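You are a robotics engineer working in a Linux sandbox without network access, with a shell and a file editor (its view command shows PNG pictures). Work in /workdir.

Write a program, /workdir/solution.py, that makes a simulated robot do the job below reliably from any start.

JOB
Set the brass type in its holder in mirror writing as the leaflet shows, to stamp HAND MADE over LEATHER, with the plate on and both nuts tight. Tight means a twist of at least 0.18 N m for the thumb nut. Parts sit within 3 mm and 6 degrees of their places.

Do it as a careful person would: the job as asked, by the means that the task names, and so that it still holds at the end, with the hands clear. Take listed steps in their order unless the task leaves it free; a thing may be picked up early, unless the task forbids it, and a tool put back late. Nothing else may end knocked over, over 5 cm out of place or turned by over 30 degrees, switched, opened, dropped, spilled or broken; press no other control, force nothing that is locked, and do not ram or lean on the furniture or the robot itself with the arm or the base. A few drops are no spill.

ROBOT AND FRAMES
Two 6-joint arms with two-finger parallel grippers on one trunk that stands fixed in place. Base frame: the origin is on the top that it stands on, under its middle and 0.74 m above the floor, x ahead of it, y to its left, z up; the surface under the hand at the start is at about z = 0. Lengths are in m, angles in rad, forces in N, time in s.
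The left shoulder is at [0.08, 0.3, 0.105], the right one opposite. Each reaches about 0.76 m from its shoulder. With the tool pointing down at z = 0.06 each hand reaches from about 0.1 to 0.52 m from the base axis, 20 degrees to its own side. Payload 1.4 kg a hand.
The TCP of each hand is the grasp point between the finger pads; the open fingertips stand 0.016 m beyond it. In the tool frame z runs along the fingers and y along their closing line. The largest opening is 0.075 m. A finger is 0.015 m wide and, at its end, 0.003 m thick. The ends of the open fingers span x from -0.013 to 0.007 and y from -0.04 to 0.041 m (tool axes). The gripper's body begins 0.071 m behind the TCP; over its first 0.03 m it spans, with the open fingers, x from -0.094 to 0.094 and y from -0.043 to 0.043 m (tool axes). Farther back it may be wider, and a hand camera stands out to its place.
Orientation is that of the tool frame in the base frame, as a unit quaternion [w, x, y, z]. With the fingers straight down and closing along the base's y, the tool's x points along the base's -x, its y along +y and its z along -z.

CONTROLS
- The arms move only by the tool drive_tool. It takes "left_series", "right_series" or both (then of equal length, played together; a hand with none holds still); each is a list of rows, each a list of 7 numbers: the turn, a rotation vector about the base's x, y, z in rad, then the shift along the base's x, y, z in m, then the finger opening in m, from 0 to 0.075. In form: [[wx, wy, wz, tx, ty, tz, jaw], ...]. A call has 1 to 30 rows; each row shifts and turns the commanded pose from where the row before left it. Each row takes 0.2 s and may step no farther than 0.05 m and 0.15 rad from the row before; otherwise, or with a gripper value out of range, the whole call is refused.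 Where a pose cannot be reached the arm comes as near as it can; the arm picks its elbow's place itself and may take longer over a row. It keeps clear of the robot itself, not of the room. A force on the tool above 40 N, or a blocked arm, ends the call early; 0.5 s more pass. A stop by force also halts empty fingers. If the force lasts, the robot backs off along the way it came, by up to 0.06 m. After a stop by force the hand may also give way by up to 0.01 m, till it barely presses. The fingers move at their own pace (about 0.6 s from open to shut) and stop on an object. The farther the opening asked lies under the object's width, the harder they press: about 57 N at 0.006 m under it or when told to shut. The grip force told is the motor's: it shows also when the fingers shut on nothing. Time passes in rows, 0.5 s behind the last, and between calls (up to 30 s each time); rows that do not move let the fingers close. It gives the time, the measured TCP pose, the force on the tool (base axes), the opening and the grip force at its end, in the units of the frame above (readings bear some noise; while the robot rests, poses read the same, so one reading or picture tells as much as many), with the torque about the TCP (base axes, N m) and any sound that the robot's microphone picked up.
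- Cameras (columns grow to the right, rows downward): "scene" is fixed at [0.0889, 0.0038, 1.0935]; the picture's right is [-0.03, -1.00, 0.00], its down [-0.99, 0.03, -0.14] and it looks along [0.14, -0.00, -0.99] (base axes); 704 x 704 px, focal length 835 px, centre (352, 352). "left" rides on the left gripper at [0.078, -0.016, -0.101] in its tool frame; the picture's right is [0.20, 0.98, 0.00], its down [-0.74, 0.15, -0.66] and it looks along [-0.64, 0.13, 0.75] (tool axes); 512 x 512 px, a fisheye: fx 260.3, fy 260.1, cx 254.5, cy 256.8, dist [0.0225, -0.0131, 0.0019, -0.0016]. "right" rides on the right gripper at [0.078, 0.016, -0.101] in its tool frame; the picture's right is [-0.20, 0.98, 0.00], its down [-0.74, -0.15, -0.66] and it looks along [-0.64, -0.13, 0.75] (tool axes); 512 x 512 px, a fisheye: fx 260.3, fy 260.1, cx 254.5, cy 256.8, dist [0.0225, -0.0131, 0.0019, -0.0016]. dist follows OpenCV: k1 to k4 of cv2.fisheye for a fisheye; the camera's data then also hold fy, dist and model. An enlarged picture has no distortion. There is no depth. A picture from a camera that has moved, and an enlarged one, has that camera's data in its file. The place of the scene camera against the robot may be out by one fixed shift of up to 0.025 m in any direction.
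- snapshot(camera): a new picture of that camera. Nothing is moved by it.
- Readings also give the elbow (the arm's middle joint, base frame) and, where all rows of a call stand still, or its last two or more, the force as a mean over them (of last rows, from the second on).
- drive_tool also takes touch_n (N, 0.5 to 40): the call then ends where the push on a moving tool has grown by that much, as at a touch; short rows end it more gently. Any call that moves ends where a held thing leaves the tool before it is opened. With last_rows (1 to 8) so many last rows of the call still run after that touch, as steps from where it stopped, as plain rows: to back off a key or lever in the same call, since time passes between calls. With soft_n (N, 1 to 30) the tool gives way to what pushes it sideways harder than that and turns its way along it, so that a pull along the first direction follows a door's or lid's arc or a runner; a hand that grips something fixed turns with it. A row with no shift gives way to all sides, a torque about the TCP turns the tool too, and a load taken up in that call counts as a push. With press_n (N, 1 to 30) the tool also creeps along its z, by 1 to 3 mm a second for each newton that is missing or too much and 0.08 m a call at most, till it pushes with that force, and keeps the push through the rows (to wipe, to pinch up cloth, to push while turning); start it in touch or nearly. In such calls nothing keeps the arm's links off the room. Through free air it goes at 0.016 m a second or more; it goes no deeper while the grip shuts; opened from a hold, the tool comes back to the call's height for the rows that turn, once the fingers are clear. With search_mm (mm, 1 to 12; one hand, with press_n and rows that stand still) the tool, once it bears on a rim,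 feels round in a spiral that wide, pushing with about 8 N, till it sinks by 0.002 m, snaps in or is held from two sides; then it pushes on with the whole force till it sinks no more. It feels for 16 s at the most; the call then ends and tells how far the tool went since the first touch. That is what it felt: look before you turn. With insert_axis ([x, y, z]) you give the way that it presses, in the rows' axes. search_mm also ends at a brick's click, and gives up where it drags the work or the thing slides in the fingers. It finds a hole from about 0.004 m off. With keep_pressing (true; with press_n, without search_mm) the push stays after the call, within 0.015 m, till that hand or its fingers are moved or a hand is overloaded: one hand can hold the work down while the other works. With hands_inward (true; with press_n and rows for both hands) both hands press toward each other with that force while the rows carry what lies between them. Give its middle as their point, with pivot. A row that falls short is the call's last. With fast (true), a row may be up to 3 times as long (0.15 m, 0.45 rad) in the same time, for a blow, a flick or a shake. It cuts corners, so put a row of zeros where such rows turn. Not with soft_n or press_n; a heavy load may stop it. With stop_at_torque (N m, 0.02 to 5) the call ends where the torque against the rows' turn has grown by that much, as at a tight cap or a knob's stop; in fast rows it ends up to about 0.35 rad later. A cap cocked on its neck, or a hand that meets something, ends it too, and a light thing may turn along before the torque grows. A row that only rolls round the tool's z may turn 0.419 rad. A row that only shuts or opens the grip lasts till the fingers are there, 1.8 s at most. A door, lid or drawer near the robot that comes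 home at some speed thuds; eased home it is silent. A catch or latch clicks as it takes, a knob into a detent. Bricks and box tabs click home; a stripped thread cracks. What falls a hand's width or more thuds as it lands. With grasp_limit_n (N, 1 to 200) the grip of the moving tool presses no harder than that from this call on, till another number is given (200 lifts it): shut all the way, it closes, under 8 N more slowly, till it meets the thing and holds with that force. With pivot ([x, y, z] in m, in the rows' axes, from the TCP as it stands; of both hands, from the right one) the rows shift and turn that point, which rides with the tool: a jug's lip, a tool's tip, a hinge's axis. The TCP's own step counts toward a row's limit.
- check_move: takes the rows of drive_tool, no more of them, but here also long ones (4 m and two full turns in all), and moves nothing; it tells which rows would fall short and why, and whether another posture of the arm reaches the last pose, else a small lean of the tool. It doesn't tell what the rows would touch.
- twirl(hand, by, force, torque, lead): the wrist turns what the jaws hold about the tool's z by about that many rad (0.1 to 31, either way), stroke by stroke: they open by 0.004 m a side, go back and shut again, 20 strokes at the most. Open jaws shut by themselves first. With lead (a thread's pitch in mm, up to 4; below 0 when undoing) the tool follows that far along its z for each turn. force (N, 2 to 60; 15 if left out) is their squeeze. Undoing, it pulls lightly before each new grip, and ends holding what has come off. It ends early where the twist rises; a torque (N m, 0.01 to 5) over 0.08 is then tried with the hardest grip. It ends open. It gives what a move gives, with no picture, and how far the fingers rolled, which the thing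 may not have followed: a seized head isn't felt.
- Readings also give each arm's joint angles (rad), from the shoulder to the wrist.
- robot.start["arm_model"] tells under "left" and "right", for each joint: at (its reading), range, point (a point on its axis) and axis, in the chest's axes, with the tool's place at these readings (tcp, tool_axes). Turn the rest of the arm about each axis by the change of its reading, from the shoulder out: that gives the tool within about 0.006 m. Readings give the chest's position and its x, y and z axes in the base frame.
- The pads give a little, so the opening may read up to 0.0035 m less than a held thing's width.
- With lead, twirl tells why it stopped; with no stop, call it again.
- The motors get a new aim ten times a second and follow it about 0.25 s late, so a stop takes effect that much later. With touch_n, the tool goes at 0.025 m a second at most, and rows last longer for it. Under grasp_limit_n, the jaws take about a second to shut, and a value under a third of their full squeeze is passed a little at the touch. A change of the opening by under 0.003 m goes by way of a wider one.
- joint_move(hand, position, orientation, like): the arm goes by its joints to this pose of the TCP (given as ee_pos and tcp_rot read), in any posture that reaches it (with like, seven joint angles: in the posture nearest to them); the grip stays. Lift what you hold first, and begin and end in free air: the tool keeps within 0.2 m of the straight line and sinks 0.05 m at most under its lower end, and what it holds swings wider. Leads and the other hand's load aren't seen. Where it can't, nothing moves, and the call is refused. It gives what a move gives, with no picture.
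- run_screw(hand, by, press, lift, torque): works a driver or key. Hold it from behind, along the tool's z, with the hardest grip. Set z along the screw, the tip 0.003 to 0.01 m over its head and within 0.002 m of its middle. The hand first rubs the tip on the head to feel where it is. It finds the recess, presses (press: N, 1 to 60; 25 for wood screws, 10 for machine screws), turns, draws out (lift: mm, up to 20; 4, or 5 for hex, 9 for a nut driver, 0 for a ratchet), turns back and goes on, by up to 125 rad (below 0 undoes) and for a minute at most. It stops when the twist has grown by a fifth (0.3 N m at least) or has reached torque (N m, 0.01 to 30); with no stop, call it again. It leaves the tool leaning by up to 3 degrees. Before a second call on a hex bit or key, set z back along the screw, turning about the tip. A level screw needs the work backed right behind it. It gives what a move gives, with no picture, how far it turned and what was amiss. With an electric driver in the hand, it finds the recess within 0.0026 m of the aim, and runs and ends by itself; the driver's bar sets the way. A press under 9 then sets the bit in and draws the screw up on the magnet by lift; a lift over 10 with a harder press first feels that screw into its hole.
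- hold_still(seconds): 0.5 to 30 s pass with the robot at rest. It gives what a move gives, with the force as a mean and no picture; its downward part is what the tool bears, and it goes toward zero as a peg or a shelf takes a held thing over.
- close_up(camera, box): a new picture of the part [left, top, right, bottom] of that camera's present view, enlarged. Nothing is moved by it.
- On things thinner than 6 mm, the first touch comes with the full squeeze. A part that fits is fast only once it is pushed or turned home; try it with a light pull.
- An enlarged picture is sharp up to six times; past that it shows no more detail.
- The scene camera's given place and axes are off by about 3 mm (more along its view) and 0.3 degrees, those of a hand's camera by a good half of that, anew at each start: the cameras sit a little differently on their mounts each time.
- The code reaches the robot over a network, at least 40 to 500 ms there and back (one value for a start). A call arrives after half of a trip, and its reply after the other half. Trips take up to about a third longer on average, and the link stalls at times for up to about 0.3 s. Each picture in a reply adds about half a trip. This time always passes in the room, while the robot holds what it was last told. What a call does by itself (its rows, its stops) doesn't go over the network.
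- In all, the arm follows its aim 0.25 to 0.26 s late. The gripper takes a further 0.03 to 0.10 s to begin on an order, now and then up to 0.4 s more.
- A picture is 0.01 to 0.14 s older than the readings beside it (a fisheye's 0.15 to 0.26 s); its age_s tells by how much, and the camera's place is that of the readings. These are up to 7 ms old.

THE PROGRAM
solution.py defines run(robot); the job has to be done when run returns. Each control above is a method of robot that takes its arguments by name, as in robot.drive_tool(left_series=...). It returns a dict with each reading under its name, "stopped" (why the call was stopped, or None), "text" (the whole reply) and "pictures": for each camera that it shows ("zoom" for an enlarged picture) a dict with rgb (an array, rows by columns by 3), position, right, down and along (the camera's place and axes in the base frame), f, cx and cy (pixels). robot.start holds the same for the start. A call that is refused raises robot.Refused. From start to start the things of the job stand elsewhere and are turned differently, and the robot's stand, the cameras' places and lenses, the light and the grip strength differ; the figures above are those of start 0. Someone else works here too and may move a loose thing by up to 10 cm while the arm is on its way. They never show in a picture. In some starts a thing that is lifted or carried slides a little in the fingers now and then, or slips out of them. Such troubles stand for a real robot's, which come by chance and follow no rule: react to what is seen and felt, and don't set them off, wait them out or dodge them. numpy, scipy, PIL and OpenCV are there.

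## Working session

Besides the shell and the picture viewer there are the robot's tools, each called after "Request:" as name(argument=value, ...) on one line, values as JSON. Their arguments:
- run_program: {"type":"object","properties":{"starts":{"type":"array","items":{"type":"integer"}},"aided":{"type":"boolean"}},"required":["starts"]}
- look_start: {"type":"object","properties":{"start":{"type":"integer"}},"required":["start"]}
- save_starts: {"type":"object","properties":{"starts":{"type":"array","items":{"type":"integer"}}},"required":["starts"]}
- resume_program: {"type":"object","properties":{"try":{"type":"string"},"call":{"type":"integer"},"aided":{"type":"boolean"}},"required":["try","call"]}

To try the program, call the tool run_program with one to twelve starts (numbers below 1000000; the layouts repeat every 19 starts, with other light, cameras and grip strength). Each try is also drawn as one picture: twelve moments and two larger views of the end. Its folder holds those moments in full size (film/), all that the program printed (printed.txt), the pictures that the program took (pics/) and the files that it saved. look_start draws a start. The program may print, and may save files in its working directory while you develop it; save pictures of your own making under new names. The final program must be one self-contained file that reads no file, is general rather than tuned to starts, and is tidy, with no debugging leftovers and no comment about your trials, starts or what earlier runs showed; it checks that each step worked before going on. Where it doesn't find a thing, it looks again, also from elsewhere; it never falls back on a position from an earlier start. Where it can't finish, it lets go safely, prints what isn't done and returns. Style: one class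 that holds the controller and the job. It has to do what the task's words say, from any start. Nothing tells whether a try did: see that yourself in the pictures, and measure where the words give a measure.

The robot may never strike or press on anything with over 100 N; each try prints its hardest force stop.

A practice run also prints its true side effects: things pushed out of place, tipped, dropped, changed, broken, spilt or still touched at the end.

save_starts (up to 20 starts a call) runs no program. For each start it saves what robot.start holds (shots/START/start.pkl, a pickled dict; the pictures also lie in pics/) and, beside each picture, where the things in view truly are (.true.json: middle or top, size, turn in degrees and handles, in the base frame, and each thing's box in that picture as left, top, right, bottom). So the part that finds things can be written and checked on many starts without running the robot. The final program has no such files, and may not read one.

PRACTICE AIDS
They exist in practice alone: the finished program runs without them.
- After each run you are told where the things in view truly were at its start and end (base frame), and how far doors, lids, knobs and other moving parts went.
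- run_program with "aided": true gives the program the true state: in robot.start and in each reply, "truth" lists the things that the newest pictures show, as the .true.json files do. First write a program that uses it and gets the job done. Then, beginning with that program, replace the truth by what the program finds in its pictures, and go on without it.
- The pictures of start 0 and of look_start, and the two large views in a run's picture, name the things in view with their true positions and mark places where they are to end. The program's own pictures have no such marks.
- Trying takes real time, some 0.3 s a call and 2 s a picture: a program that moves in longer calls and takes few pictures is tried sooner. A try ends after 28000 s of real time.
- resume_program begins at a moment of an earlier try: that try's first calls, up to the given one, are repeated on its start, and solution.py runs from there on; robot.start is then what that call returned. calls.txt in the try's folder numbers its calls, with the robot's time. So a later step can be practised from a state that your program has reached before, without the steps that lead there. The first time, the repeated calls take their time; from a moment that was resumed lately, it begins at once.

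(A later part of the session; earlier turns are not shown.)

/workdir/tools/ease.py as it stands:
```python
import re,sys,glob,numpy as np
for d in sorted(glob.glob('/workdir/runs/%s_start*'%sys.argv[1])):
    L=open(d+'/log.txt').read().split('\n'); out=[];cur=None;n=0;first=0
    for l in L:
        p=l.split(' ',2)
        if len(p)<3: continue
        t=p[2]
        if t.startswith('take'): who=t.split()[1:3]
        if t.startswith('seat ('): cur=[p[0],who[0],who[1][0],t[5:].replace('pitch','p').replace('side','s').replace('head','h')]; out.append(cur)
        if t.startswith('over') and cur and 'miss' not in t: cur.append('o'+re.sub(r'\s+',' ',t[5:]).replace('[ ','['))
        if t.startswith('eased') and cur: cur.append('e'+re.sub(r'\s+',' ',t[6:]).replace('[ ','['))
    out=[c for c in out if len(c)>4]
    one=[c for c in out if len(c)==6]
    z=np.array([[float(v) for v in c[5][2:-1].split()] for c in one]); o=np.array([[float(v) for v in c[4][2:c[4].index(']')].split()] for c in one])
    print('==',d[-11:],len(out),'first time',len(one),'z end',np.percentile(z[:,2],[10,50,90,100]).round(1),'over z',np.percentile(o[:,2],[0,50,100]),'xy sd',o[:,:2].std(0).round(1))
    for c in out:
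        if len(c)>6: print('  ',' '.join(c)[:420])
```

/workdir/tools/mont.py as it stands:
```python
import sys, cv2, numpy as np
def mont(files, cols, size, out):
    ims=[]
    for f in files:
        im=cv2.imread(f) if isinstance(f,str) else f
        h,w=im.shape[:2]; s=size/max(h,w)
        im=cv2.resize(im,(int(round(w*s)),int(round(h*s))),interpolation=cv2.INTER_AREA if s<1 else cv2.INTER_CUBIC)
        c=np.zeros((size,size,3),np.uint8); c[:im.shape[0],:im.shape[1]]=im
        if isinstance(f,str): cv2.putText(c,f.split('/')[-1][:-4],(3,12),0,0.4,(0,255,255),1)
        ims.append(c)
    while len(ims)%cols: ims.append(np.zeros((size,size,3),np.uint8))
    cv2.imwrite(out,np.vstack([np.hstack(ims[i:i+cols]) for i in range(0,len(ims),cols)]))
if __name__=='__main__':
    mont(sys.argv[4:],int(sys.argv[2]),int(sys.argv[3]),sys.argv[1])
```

```bash
cd /workdir; sort -k4 -n /tmp/mon.txt | tail -1; cat tools/lg.sh; for s in 42 44 46 47 48 49 50 52 54 55 56; do echo "== $s: $(tail -1 runs/028_start$s/log.txt | cut -c1-30)"; egrep "TROUBLE|DROP| slip " runs/028_start$s/log.txt | sed -e 's/slip.*\[/slip [/' | grep -v "slipped out" | cut -c1-90 | awk '{ $2=""; printf "%s; ", $0}' | cut -c1-1500; echo; done
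```

```text
18:31:48 n=45 used 2494 5.21
#!/bin/sh
# lg.sh RUN a b : filtered log lines between calls a and b
awk -v a=$2 -v b=$3 '$1>=a && $1<=b' /workdir/runs/$1/log.txt | grep -vE "^[0-9]+ [0-9/]+ (${4:-same|travel|holder share|held near|above|width|cal |over|held letter|down off|held share|seated|eased|seat })" | sed -E 's#^([0-9]+) ([0-9]+)/[0-9]+/[0-9]+#\1 \2#' | cut -c1-${5:-150}
== 42: 699 1610/3464/274 travel left 
186  DROP 1; 188  slip [ 0.283 -0.101 0.098]; 360  DROP 2; 362  slip [ 0.28 -0.117 0.099]; 

== 44: 506 1232/2600/400 travel left 
154  DROP 1; 156  slip [ 0.233 -0.053 0.087]; 220  DROP 2; 222  slip [0.262 0.072 0.094]; 306  TROUBLE the fingers did not get round a piece; 373  TROUBLE something lies on a pocket; 401  TROUBLE something lies on a pocket; 429  TROUBLE something lies on a pocket; 457  TROUBLE something lies on a pocket; 485  TROUBLE something lies on a pocket; 

== 46: 714 1804/3707/280 travel right
169  DROP 1; 171  slip [0.266 0.069 0.094]; 401  DROP 2; 431  TROUBLE something lies on a pocket; 

== 47: 
110  slip [0.266 0.21 0.083]; 245  slip [ 0.334 -0.033 0.125]; 358  TROUBLE a piece is not where it was; 483  TROUBLE no grip on a piece is settled on; 610  slip [0.282 0.176 0.076]; 

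== 48: 713 1691/3815/504 travel left 
56  TROUBLE a piece is not where it was; 150  slip [0.182 0.003 0.073]; 385  TROUBLE a piece is not where it was; 409  TROUBLE a piece is not where it was; 619  TROUBLE the holder is not where it was; 

== 49: 860 2150/4265/438 travel left 
184  DROP 1; 186  slip [ 0.265 -0.037 0.09 ]; 302  DROP 2; 304  slip [ 0.268 -0.102 0.09 ]; 678  TROUBLE the fingers did not get round a nut; 699  TROUBLE the fingers did not get round a nut; 718  TROUBLE the fingers did not get round a nut; 737  TROUBLE the hand did not get where it was sent; 

== 50: 720 1639/3633/408 travel right
62  slip [ 0.381 -0.177 0.097]; 324  TROUBLE a piece is not where it was; 339  TROUBLE a piece is not where it was; 492  slip [ 0.455 -0.164 0.079]; 

== 52: 
94  slip [0.304 0.267 0.072]; 241  TROUBLE the fingers did not get round a piece; 299  TROUBLE the fingers did not get round a piece; 356  TROUBLE the fingers did not get round a piece; 381  TROUBLE the fingers did not get round a piece; 458  slip [ 0.394 -0.348 0.074]; 578  TROUBLE no grip on a piece is settled on; 613  slip [ 0.266 -0.231 0.094]; 628  TROUBLE a piece is not where it was; 716  TROUBLE there is no free way for the hand; 770  TROUBLE there is no free way for the hand; 796  TROUBLE there is no free way for the hand; 815  TROUBLE no part that is needed is found within reach; 875  TROUBLE there is no free way for the hand; 909  TROUBLE the hand did not get where it was sent; 

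== 54: 612 1658/3364/533 travel left 
166  DROP 1; 168  slip [0.318 0.138 0.097]; 289  DROP 2; 291  slip [0.335 0.105 0.101]; 328  slip [0.329 0.111 0.093]; 514  TROUBLE no part that is needed is found within reach; 554  slip [0.313 0.122 0.079]; 570  TROUBLE no part that is needed is found within reach; 584  TROUBLE no part that is needed is found within reach; 598  TROUBLE no part that is needed is found within reach; 

== 55: 680 1805/3641/306 travel left 
169  slip [0.35 0.191 0.085]; 228  slip [ 0.174 -0.391 0.074]; 276  slip [ 0.284 -0.114 0.098]; 360  slip [0.175 0.1 0.074]; 404  TROUBLE no part that is needed is found within reach; 

== 56: 284 752/1805/349 survey [] [('
166  DROP 1; 168  slip [ 0.31 -0.155 0.093]; 190  TROUBLE the grip missed a piece; 209  TROUBLE the fingers did not get round a piece; 228  TROUBLE a piece is not where it was; 249  TROUBLE a piece is not where it was; 270  TROUBLE the fingers did not get round a piece; 
```

```bash
cd /workdir; python3 tools/ease.py 028 2>&1 | cut -c1-330
```

```text
== 028_start42 17 first time 17 z end [-1.7 -1.2  0.   0.8] over z [12.  13.3 14.5] xy sd [1.3 0.7]
== 028_start44 19 first time 13 z end [-2.2 -0.8 -0.4  1.9] over z [11.9 12.9 14.3] xy sd [0.8 1. ]
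   284 M r (-0.019, 0.017) p 28 s 1 h -90 o[0.6 -1.5 12.4] (1, 1) e[-2.8 3. 5.4] o[-0.1 0.2 14.3] (1, -1) e[-3. -1.1 4.9] o[0. 0.1 14.6] (-1, -1) e[-2.7 0.2 -2.7]
== 028_start46 18 first time 17 z end [-1.6 -0.6  0.2  0.7] over z [10.2 12.5 14.6] xy sd [0.9 0.7]
   400 T r (0.0, -0.017) p 21 s 0 h -90 o[0.9 -1. 13.5] (1, -1) e[2.3 -2.6 8.9] o[-0.3 -0.6 11.9] (-1, -1) e[1.7 -2.7 8.5] o[0.1 -0.4 11.8] (-1, 1) e[1. -2.9 9.1] o[0.9 -0.9 12.9] (1, 1) e[-0.5 -2.6 11.8] o[0.8 -0.4 12.4] (1, -1) e[-1. 2.9 11.1] o[-0.8 -1.4 29.6] (-1, -1)
== 028_start47 13 first time 13 z end [-1.8 -1.   0.5  0.6] over z [12.  13.4 14.7] xy sd [0.8 1.1]
== 028_start48 17 first time 10 z end [-1.7 -0.7  0.6  0.7] over z [12.1 12.5 14.8] xy sd [0.8 1. ]
   76 H r (-0.019, -0.017) p 29 s -0 h -90 o[2.1 -1.2 15.3] (-1, 1) e[4.9 -1.9 -0.4] o[1.8 -2. 14.2] (-1, -1) e[3.7 -2.2 -1.6]
   120 E r (-0.076, 0.017) p 28 s 0 h -90 o[-0.8 0.9 13.5] (-1, 1) e[-4.8 1.6 -0.1] o[0.8 2.4 13.9] (-1, -1) e[-4. 2.2 -2. ]
   176 M r (-0.019, 0.017) p 30 s 2 h -91 o[-0.5 0.8 12.6] (1, -1) e[-2.4 1.2 5.5] o[-1. 1.5 14.7] (1, 1) e[-4.7 2.3 2. ] o[-1. 1.9 13.5] (-1, 1) e[-4.2 2.4 1.8]
   255 E r (-0.038, -0.017) p -12 s -0 h -90 o[0.7 0.5 12.6] (-1, -1) e[0.6 1.3 7.5] o[-1.9 1.3 14.6] (1, 1) e[-1.2 0.6 0.4]
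   274 D l (-0.056999999999999995, 0.017) p 12 s 1 h 90 o[-0.1 -1.6 11.4] (-1, 1) e[-0.4 1. 6.7] o[0.9 -1. 9.6] (-1, -1) e[0.6 0.7 1.7]
   335 N r (0.038, 0.017) p 28 s 1 h -91 o[-0.5 0.8 13.1] (1, 1) e[-1.3 0.4 5.7] o[-1.5 2.1 13.1] (1, -1) e[-0.4 1.3 5.6] o[-0.9 1.8 14.8] (-1, 1) e[-3.6 2.2 -1.9]
   459 * r (0.076, -0.017) p 20 s 0 h -90 o[1.2 -0.4 13.5] (1, -1) e[3.1 -3.3 8. ] o[0.2 -2.2 13.7] (1, 1) e[1.4 -1.6 0.2]
== 028_start49 17 first time 17 z end [-1.6 -1.  -0.4  0.9] over z [11.9 12.9 14.1] xy sd [0.4 1.2]
== 028_start50 17 first time 14 z end [-2.4 -1.5 -0.6 -0.3] over z [11.4  12.75 14.  ] xy sd [0.7 0.6]
   151 N l (0.038, 0.017) p 29 s -0 h 93 o[-0.5 -0.3 13. ] (-1, 1) e[1.6 -0.7 5. ] o[-0.2 0.7 11.1] (1, -1) e[4.4 -0.4 -2.2]
   169 A l (0.056999999999999995, 0.017) p 28 s -0 h 94 o[0.3 0.4 14.3] (1, -1) e[-1.4 -3.1 5.4] o[-1.1 0.8 14. ] (1, 1) e[-3.7 0.9 6.2] o[0.7 -1.3 12.2] (-1, 1) e[-2.6 -1.2 -0.5]
   469 * r (0.076, -0.017) p -12 s 0 h -86 o[0. -1.7 13.1] (1, 1) e[-2.2 -1.5 7.6] o[0.8 0.1 13.3] (-1, 1) e[-0.2 -1.4 -0.1]
== 028_start52 14 first time 11 z end [-1.2  0.2  1.7  1.9] over z [11.5 13.5 17.1] xy sd [1.2 1. ]
   64 N l (0.038, 0.017) p 17 s 0 h 89 o[-0.1 0.3 10. ] (1, -1) e[4.3 -1.3 6.7] o[0.9 -2.3 8.2] (1, 1) e[0.8 -0.9 0.2]
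   223 H r (-0.019, -0.017) p -1 s -0 h -90 o[-0. 1.7 14.1] (1, 1) e[-1. -1.7 9.1] o[0.6 4.1 14.7] (1, -1) e[1.2 0.7 1.7]
   545 T r (0.0, -0.017) p -0 s -1 h -90 o[-0.4 0.7 12.8] (-1, 1) e[-0.1 1.2 3.1] o[-1.6 1.9 14.2] (-1, -1) e[-0.3 1. 1.3]
== 028_start54 17 first time 14 z end [-1.  -0.4  1.   1.5] over z [12.7  13.45 15.6 ] xy sd [0.9 1.3]
   86 A r (-0.038, 0.017) p 28 s -0 h -90 o[-1.2 -0.8 11. ] (-1, -1) e[-2.3 -1.9 5.7] o[0.3 -1.6 11.3] (1, -1) e[-2.4 0.2 1.3]
   118 E r (-0.038, -0.017) p 21 s -0 h -90 o[-0.5 -1.6 12.9] (-1, -1) e[-1.3 -2.1 6.2] o[-0. -0.1 10.6] (1, -1) e[-1.7 -0.6 -0.6]
   214 D l (-0.056999999999999995, 0.017) p 27 s -1 h 91 o[0. -0. 13.8] (-1, 1) e[0.8 -1. 5.6] o[0.3 1.9 15.2] (-1, -1) e[2.6 1.3 -1.5]
== 028_start55 17 first time 16 z end [-2.  -1.1  0.1  0.5] over z [11.2  12.95 16.1 ] xy sd [0.8 0.8]
   454 D l (0.019, 0.017) p 21 s -0 h 90 o[-0.6 -1. 10.4] (-1, 1) e[1.4 5.5 7.4] o[2.2 -3. 9.2] (-1, -1) e[0.3 0.1 -0.5]
== 028_start56 9 first time 9 z end [-1.8 -0.7  0.6  1.7] over z [12.2 12.8 13.3] xy sd [0.6 1.1]
```

```bash
cd /workdir; sh tools/lg.sh 028_start44 218 410 "same|travel|holder share|held near|above|width|cal |held letter|held share|corners" 210
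```

```text
219 519 seat (-0.056999999999999995, 0.017) pitch 28 side -1 head 90
220 524 DROP 2
222 527 slip left joints allow a turn about the tool's z of: [1.222, -3.142] [0.262 0.072 0.094]
223 528 TROUBLE a part slipped out of the fingers
235 535 survey [] [('H', [0.157, -0.345, 0.013]), ('T', [0.194, -0.272, 0.024]), ('M', [0.185, 0.217, 0.024]), ('R', [0.128, 0.197, 0.013]), ('*', [0.191, 0.352, 0.024]), ('B', [0.278, -0.326, 0.024]), ('piece'
235 535 take L right moves 1 cost 1.03 [ 0.362 -0.19   0.024] tool pitch 21 side -0 head -147
237 572 relocate L L score 1.14 [-0.6  0.3  0.2 -0.2  0.3  0. ] 
238 575 down off [ 0.2  2.  -0.1 -0.2 -0.1 -0.4]
241 578 seat (0.056999999999999995, -0.017) pitch 20 side 1 head -90
244 584 over [ 1.2 -1.  12.9] (-1, 1)
245 588 eased [-0.1 -1.4 -0.7]
248 591 seated L share 0.99 [ 0.25  0.16 -0.02 -0.02  0.22  0.4 ] 0.99 L 0.99
248 591 take T right moves 1 cost 1.53 [ 0.194 -0.272  0.024] tool pitch -0 side -0 head -51
250 594 relocate T T score 1.06 [ 1.6 -2.   2.  -0.5  0.5  0.1] 
251 597 down off [ 0.2  1.3  1.1  0.1  0.2 -0. ]
254 600 seat (0.0, -0.017) pitch 1 side 1 head -90
257 606 over [ 1.  -1.2 13.3] (1, -1)
258 610 eased [-0.  -0.3 -2.7]
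261 613 seated T share 0.99 [ 0.23 -0.12  0.   -0.03 -0.44 -0.24] 0.96 T 0.96
263 623 take M left moves 2 cost 3.26 [0.185 0.217 0.024] tool pitch -24 side -0 head -164
265 629 relocate M M score 1.06 [-0.4 -2.8 -3.  -0.1 -0.4  0.1] 
266 633 down off [ 1.1 -0.1 -0.1 -0.  -0.2  0.2]
269 636 stage 0 [0.243 0.193 0.024] tip 0 pitch -23 side 0 head -90
273 644 set down at [ 0.2  0.1  0.9 -0.2  0.1 -0.1]
276 647 relocate M M score 1.04 [-0.9 -0.1 -3.6  0.4 -0.3  0.2] 
277 654 take M right moves 1 cost 1.10 [0.243 0.193 0.025] tool pitch 29 side -0 head -90
280 666 relocate M M score 1.09 [-0.1 -1.1  1.  -0.8  1.8 -0.3] 
281 669 down off [ 1.2 -0.  -1.3 -0.2  0.1 -0. ]
284 672 seat (-0.019, 0.017) pitch 28 side 1 head -90
287 677 over [ 0.6 -1.5 12.4] (1, 1)
288 681 eased [-2.8  3.   5.4]
292 685 over [-0.1  0.2 14.3] (1, -1)
293 690 eased [-3.  -1.1  4.9]
297 694 over [ 0.   0.1 14.6] (-1, -1)
298 698 eased [-2.7  0.2 -2.7]
301 701 seated M share 0.87 [-0.46  0.25  0.01  0.06  1.14 -0.16] 0.92 M 0.92
301 701 take R right moves 2 cost 4.04 [0.128 0.197 0.013] tool pitch 29 side 0 head -154
303 706 relocate R R score 1.10 [ 0.6 -1.1  2.7 -1.5  0.2 -0.6] 
304 710 home in [-4.7  1.3 -8.3 -0.1 -0.2  0.3]
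305 711 home in [-4.7  1.2 -8.2 -0.1 -0.2  0.3]
306 713 down off [-4.7  1.2 -8.2  0.  -0.3  0.3]
306 713 TROUBLE the fingers did not get round a piece
320 726 survey [] [('H', [0.157, -0.345, 0.013]), ('R', [0.128, 0.197, 0.012]), ('*', [0.191, 0.352, 0.024]), ('B', [0.278, -0.326, 0.024]), ('piece', [0.469, -0.231, 0.008]), ('F', [0.278, -0.23, 0.024]), ('K'
320 726 take H right moves 2 cost 4.31 [ 0.157 -0.345  0.013] tool pitch -29 side 0 head 69
322 762 relocate H H score 1.05 [ 0.8 -2.8 -0.6  1.  -0.1 -0.8] 
323 768 down off [-0.9  1.4 -0.5 -0.   0.1 -0. ]
326 770 stage 0 [ 0.353 -0.197  0.024] tip 0 pitch -23 side 0 head 90
330 779 set down at [-1.  -0.4  2.7 -0.1  0.   0.1]
333 782 relocate H H score 1.06 [-0.8  0.7 -3.4  0.2 -0.1  0.1] 
333 782 take H right moves 1 cost 0.66 [ 0.352 -0.196  0.025] tool pitch 21 side 0 head 180
335 788 relocate H H score 1.16 [ 1.   0.3 -0.1 -0.5 -0.3 -0.1] 
336 791 down off [0.9 0.6 0.2 0.4 0.3 0.1]
339 794 seat (-0.019, -0.017) pitch 21 side 1 head -90
342 800 over [-0.7  2.5 12.4] (-1, 1)
343 804 eased [ 0.4  1.6 -0.8]
346 807 seated H share 0.99 [ 0.52  0.01 -0.01 -0.2  -1.29  0.08] 0.99 H 0.99
348 818 take R left moves 2 cost 3.88 [0.128 0.197 0.012] tool pitch -24 side -0 head -153
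350 824 relocate R R score 1.00 [ 2.4 -0.4 -2.5  0.6  0.2 -0.9] 
351 828 down off [ 0.2 -0.4  0.4 -0.1  0.3 -0.1]
354 831 stage 0 [0.313 0.003 0.024] tip 0 pitch -23 side -0 head -120
358 839 set down at [-0.   0.3  0.7 -0.  -0.2 -0.1]
361 842 relocate R R score 0.99 [ 0.3  0.4  2.  -0.3 -0.  -0.2] 
363 850 take R right moves 1 cost 1.16 [0.312 0.003 0.025] tool pitch 21 side 0 head 150
366 859 relocate R R score 1.16 [-3.5  1.2 -0.4  0.1  0.7  0.2] 
367 862 down off [-0.6 -0.1 -2.3 -0.4 -0.3  0. ]
370 864 seat (-0.056999999999999995, -0.017) pitch 21 side 1 head -90
373 873 over [-1.9 -1.3 22.9] (-1, -1)
373 873 TROUBLE something lies on a pocket
391 893 survey [] [('*', [0.191, 0.352, 0.024]), ('B', [0.278, -0.326, 0.024]), ('piece', [0.469, -0.231, 0.008]), ('F', [0.278, -0.23, 0.024]), ('R', [0.313, 0.003, 0.024]), ('K', [0.339, 0.188, 0.024]), ('nut
391 893 take R right moves 1 cost 1.44 [0.313 0.003 0.024] tool pitch 7 side -0 head 150
394 934 relocate R R score 1.15 [-1.8  0.7 -0.2 -0.5 -0.2  0.4] 
395 936 down off [-0.   0.2 -0.3  0.1 -0.1  0.2]
398 939 seat (-0.056999999999999995, -0.017) pitch 7 side 1 head -90
401 948 over [-0.1 -3.1 21.6] (-1, 1)
401 948 TROUBLE something lies on a pocket
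```

```bash
cd /workdir; grep survey runs/028_start44/log.txt | cut -c1-900 | sed -n '3p;5p'; ls runs/028_start44 | head -150 | tr '\n' ' '; python3 tools/mont.py /tmp/m.png 3 500 runs/028_start44/s0244_sight.jpg runs/028_start44/s0243_sight.jpg runs/028_start44/s0372_sight.jpg runs/028_start44/s0400_sight.jpg 2>&1 | tail -1
```

```text
235 535/1237/174 survey [] [('H', [0.157, -0.345, 0.013]), ('T', [0.194, -0.272, 0.024]), ('M', [0.185, 0.217, 0.024]), ('R', [0.128, 0.197, 0.013]), ('*', [0.191, 0.352, 0.024]), ('B', [0.278, -0.326, 0.024]), ('piece', [0.469, -0.231, 0.008]), ('L', [0.362, -0.19, 0.024]), ('F', [0.278, -0.23, 0.024]), ('K', [0.339, 0.188, 0.024]), ('nut', [0.322, -0.277, 0.017]), ('nut', [0.445, 0.3, 0.005])]
391 893/1919/266 survey [] [('*', [0.191, 0.352, 0.024]), ('B', [0.278, -0.326, 0.024]), ('piece', [0.469, -0.231, 0.008]), ('F', [0.278, -0.23, 0.024]), ('R', [0.313, 0.003, 0.024]), ('K', [0.339, 0.188, 0.024]), ('nut', [0.322, -0.277, 0.017]), ('nut', [0.445, 0.3, 0.005])]
calls.txt film film.png log.txt pics printed.txt raw.pkl s0015_cal.jpg s0017_cal.jpg s0019_cal.jpg s0021_cal.jpg s0023_cal.jpg s0025_cal.jpg s0030_cal.jpg s0032_cal.jpg s0034_cal.jpg s0036_cal.jpg s0038_cal.jpg s0040_cal.jpg s0042_rel.jpg s0046_held.jpg s0048_sight.jpg s0053_seated.jpg s0055_rel.jpg s0059_held.jpg s0061_sight.jpg s0066_seated.jpg s0068_rel.jpg s0072_held.jpg s0074_sight.jpg s0079_seated.jpg s0081_rel.jpg s0085_held.jpg s0087_sight.jpg s0092_seated.jpg s0094_rel.jpg s0098_held.jpg s0101_sight.jpg s0106_seated.jpg s0108_rel.jpg s0112_held.jpg s0114_sight.jpg s0119_seated.jpg s0123_rel.jpg s0127_held.jpg s0129_sight.jpg s0134_seated.jpg s0136_rel.jpg s0140_held.jpg s0142_sight.jpg s0147_seated.jpg s0149_rel.jpg s0153_held.jpg s0173_sweep.jpg s0175_rel.jpg s0184_rel.jpg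 s0186_rel.jpg s0190_held.jpg s0192_sight.jpg s0197_seated.jpg s0201_rel.jpg s0205_held.jpg s0208_sight.jpg s0213_seated.jpg s0215_rel.jpg s0219_held.jpg s0237_rel.jpg s0241_held.jpg s0243_sight.jpg s0248_seated.jpg s0250_rel.jpg s0254_held.jpg s0256_sight.jpg s0261_seated.jpg s0265_rel.jpg s0269_held.jpg s0271_held.jpg s0276_rel.jpg s0280_rel.jpg s0284_held.jpg s0286_sight.jpg s0289_blocked.jpg s0291_sight.jpg s0294_blocked.jpg s0296_sight.jpg s0301_seated.jpg s0303_rel.jpg s0322_rel.jpg s0326_held.jpg s0328_held.jpg s0333_rel.jpg s0335_rel.jpg s0339_held.jpg s0341_sight.jpg s0346_seated.jpg s0350_rel.jpg s0354_held.jpg s0356_held.jpg s0361_rel.jpg s0366_rel.jpg s0370_held.jpg s0372_sight.jpg s0394_rel.jpg s0398_held.jpg s0400_sight.jpg s0422_rel.jpg s0426_held.jpg s0428_sight.jpg s0450_rel.jpg s0454_held.jpg s0456_sight.jpg s0478_rel.jpg s0482_held.jpg s0484_sight.jpg s0505_rel.jpg solution.py state0040.pkl state0053.pkl state0066.pkl state0079.pkl state0092.pkl state0106.pkl state0119.pkl state0134.pkl state0147.pkl state0173.pkl state0184.pkl state0197.pkl state0213.pkl state0235.pkl state0248.pkl state0261.pkl state0276.pkl state0301.pkl state0320.pkl state0333.pkl state0346.pkl state0361.pkl state0391.pkl state0419.pkl state0447.pkl state0475.pkl state0503.pkl v0042_rel.pkl v0046_held.pkl v0055_rel.pkl v0059_held.pkl v0068_rel.pkl v0072_held.pkl v0081_rel.pkl AttributeError: 'NoneType' object has no attribute 'shape'
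```

```bash
cd /workdir/runs/028_start44; python3 ../../tools/mont.py /tmp/m.png 3 500 s0243_sight.jpg s0346_seated.jpg s0372_sight.jpg s0400_sight.jpg s0428_sight.jpg s0456_sight.jpg; sh ../../tools/lg.sh 028_start44 150 220 "same|travel|holder share|held near|above|width|cal |held letter|held share|corners" 700 | egrep "survey|sweep|askew|tipped|reloc|take|stage"
```

```text
170 372 survey ['piece'] [('H', [0.157, -0.345, 0.012]), ('T', [0.194, -0.272, 0.024]), ('D', [0.129, 0.011, 0.012]), ('M', [0.185, 0.217, 0.024]), ('R', [0.128, 0.197, 0.013]), ('*', [0.191, 0.352, 0.024]), ('B', [0.278, -0.326, 0.024]), ('piece', [0.469, -0.231, 0.008]), ('F', [0.278, -0.23, 0.024]), ('A', [0.319, 0.336, 0.025]), ('K', [0.339, 0.188, 0.025]), ('nut', [0.322, -0.277, 0.017]), ('nut', [0.445, 0.3, 0.005])]
173 412 askew piece [([0.24, -0.047, 0.0], '0.85 50')]
173 412 sweep [ 0.228 -0.047  0.04 ] [('L', True, [0.232, -0.053, 0.039])]
173 412 take L right moves 0 cost 1.44 [ 0.232 -0.053  0.039] tool pitch 14 side 0 head -98
175 431 tipped 0.98 46 rest 1.01 0
175 431 relocate L L score 0.98 [  4.1  -1.2   8.8 -13.6 -13.8  -1.3] ASKEW
178 441 stage 0 [ 0.353 -0.197  0.029] tip 17 pitch 14 side 0 head -150
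184 450 relocate None * score 1.07 [ -1.  -13.1   0.7  -0.3   0.7 -89.9] 
184 450 take * right moves 1 cost 0.34 [ 0.341 -0.203  0.025] tool pitch 21 side 1 head -150
186 453 relocate * * score 1.08 [ 0.2 -0.   0.4  0.2  0.3 -0.2] 
199 481 take A left moves 1 cost 1.43 [0.319 0.336 0.025] tool pitch 7 side -0 head -73
201 487 relocate A A score 1.12 [ 4.4 -1.9 -1.7  0.4 -0.1  1.2] 
213 509 take D left moves 1 cost 1.47 [0.129 0.011 0.012] tool pitch 29 side 0 head 9
215 514 relocate D D score 1.05 [ 3.5 -1.8  0.8 -0.2 -3.2 -2.8] 
```

View /tmp/m.png

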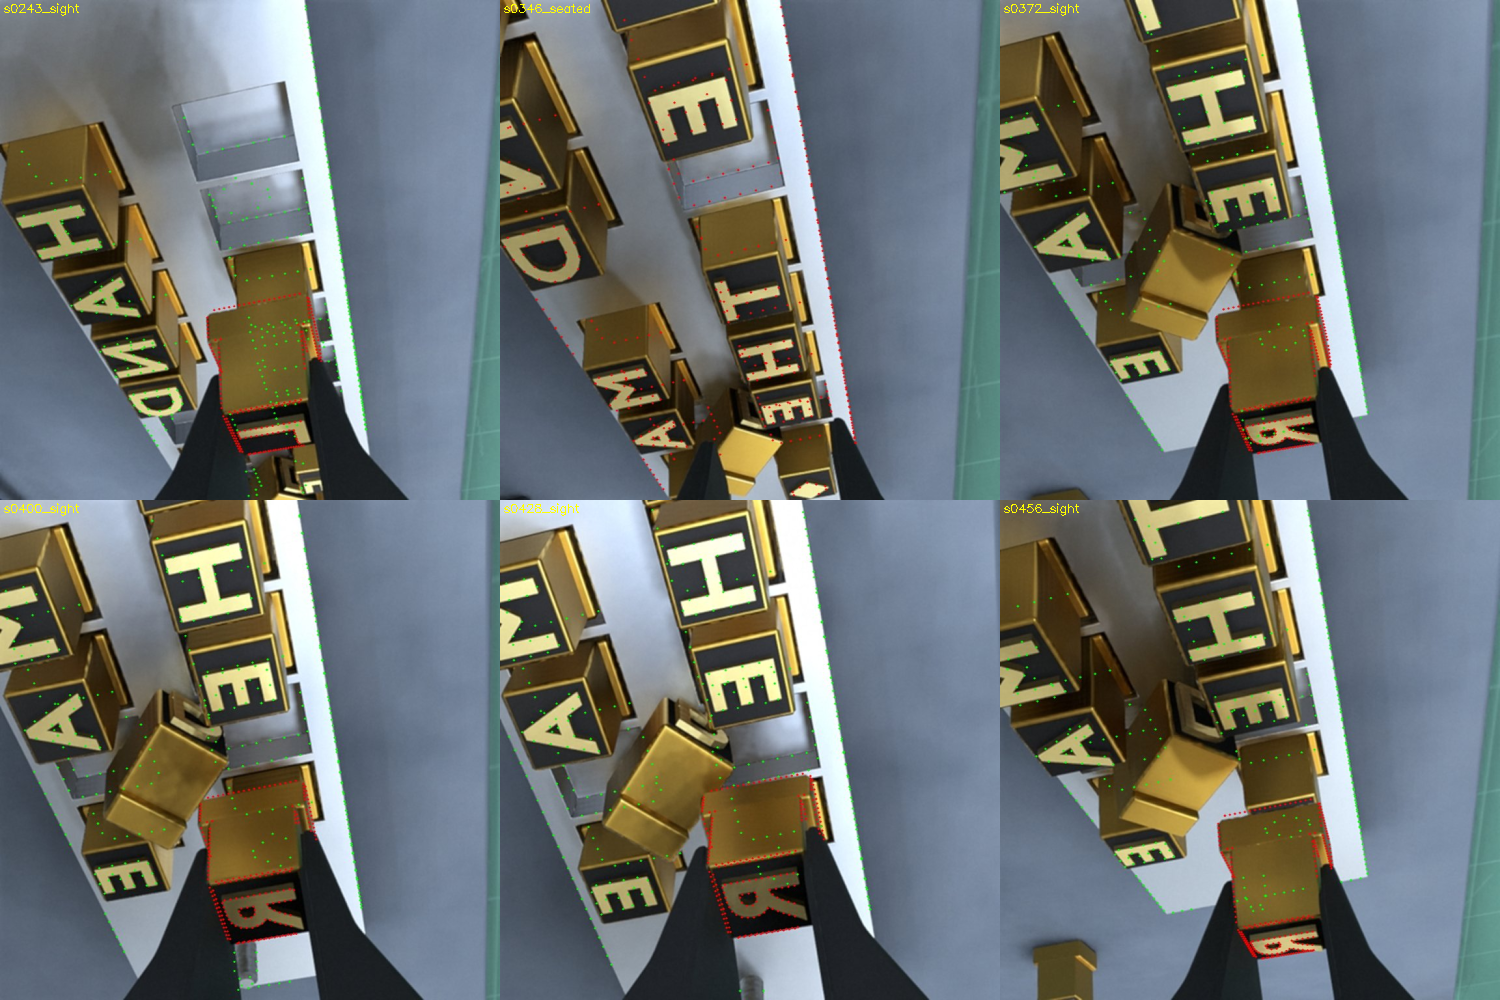

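```bash
cd /workdir; sh tools/lg.sh 028_start44 1 200 "same|travel|holder share|held near|above|width|cal |held share|corners|over|eased|down off" 900 | egrep "survey|sweep|askew|tipped|take|stage|seat |DROP|held letter" | cut -c1-800; cd runs/028_start44;  python3 ../../tools/mont.py /tmp/m.png 3 500 s0153_held.jpg s0173_sweep.jpg s0175_rel.jpg s0184_rel.jpg s0186_rel.jpg s0237_rel.jpg
```

```text
12 5 survey [] [('H', [0.157, -0.344, 0.012]), ('E', [0.197, -0.23, 0.025]), ('T', [0.194, -0.272, 0.024]), ('E', [0.192, -0.054, 0.024]), ('D', [0.129, 0.011, 0.012]), ('M', [0.185, 0.217, 0.024]), ('R', [0.128, 0.197, 0.013]), ('*', [0.191, 0.352, 0.025]), ('B', [0.278, -0.326, 0.024]), ('piece', [0.469, -0.231, 0.008]), ('H', [0.448, -0.141, 0.012]), ('A', [0.393, -0.291, 0.025]), ('E', [0.347, -0.229, 0.024]), ('F', [0.278, -0.23, 0.024]), ('N', [0.313, 0.018, 0.025]), ('L', [0.312, 0.074, 0.024]), ('A', [0.319, 0.336, 0.024]), ('K', [0.339, 0.188, 0.024]), ('D', [0.318, 0.26, 0.024]), ('*', [0.481, 0.242, 0.012]), ('nut', [0.322, -0.277, 0.017]), ('nut', [0.445, 0.3, 0.005])]
40 131 take N right moves 1 cost 0.39 [0.313 0.018 0.025] tool pitch 21 side 0 head -144
46 145 held letter N N 0.86
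46 145 seat (0.038, 0.017) pitch 21 side -0 head -90
53 158 take H right moves 1 cost 0.54 [ 0.448 -0.141  0.012] tool pitch 21 side 0 head -168
59 168 held letter H H 0.95
59 168 seat (0.076, 0.017) pitch 19 side 0 head 180
66 181 take E right moves 1 cost 0.62 [ 0.192 -0.054  0.024] tool pitch -0 side 0 head 163
72 190 held letter E E 0.95
72 190 seat (0.038, -0.017) pitch 1 side -0 head -90
79 204 take E right moves 1 cost 0.62 [ 0.347 -0.229  0.024] tool pitch 7 side 0 head -65
85 213 held letter E E 0.94
85 213 seat (-0.038, -0.017) pitch 7 side 1 head 180
92 228 take A right moves 1 cost 0.87 [ 0.393 -0.291  0.025] tool pitch -13 side -0 head 114
98 238 held letter A A 0.97
98 238 seat (-0.038, 0.017) pitch -13 side -0 head 0
106 257 take E right moves 1 cost 0.88 [ 0.197 -0.23   0.025] tool pitch 21 side 0 head -95
112 268 held letter E E 0.89
112 268 seat (-0.076, 0.017) pitch 20 side -1 head -90
121 291 take * left moves 1 cost 1.02 [0.481 0.242 0.012] tool pitch 29 side 0 head 106
127 303 held letter * * 0.88
127 303 seat (0.076, -0.017) pitch 27 side -1 head 90
134 318 take D left moves 1 cost 0.56 [0.318 0.26  0.024] tool pitch 29 side 0 head 132
140 328 held letter D D 0.82
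140 328 seat (0.019, 0.017) pitch 29 side 0 head 90
147 341 take L left moves 1 cost 0.69 [0.312 0.074 0.024] tool pitch 21 side 1 head -143
153 354 held letter L L 0.91
153 354 seat (0.056999999999999995, -0.017) pitch 21 side -1 head 90
154 360 DROP 1
170 372 survey ['piece'] [('H', [0.157, -0.345, 0.012]), ('T', [0.194, -0.272, 0.024]), ('D', [0.129, 0.011, 0.012]), ('M', [0.185, 0.217, 0.024]), ('R', [0.128, 0.197, 0.013]), ('*', [0.191, 0.352, 0.024]), ('B', [0.278, -0.326, 0.024]), ('piece', [0.469, -0.231, 0.008]), ('F', [0.278, -0.23, 0.024]), ('A', [0.319, 0.336, 0.025]), ('K', [0.339, 0.188, 0.025]), ('nut', [0.322, -0.277, 0.017]), ('nut', [0.445, 0.3, 0.005])]
173 412 askew piece [([0.24, -0.047, 0.0], '0.85 50')]
173 412 sweep [ 0.228 -0.047  0.04 ] [('L', True, [0.232, -0.053, 0.039])]
173 412 take L right moves 0 cost 1.44 [ 0.232 -0.053  0.039] tool pitch 14 side 0 head -98
175 431 tipped 0.98 46 rest 1.01 0
178 441 stage 0 [ 0.353 -0.197  0.029] tip 17 pitch 14 side 0 head -150
184 450 take * right moves 1 cost 0.34 [ 0.341 -0.203  0.025] tool pitch 21 side 1 head -150
190 458 held letter * * 0.95
190 458 seat (-0.076, -0.017) pitch 21 side 1 head -90
199 481 take A left moves 1 cost 1.43 [0.319 0.336 0.025] tool pitch 7 side -0 head -73
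```

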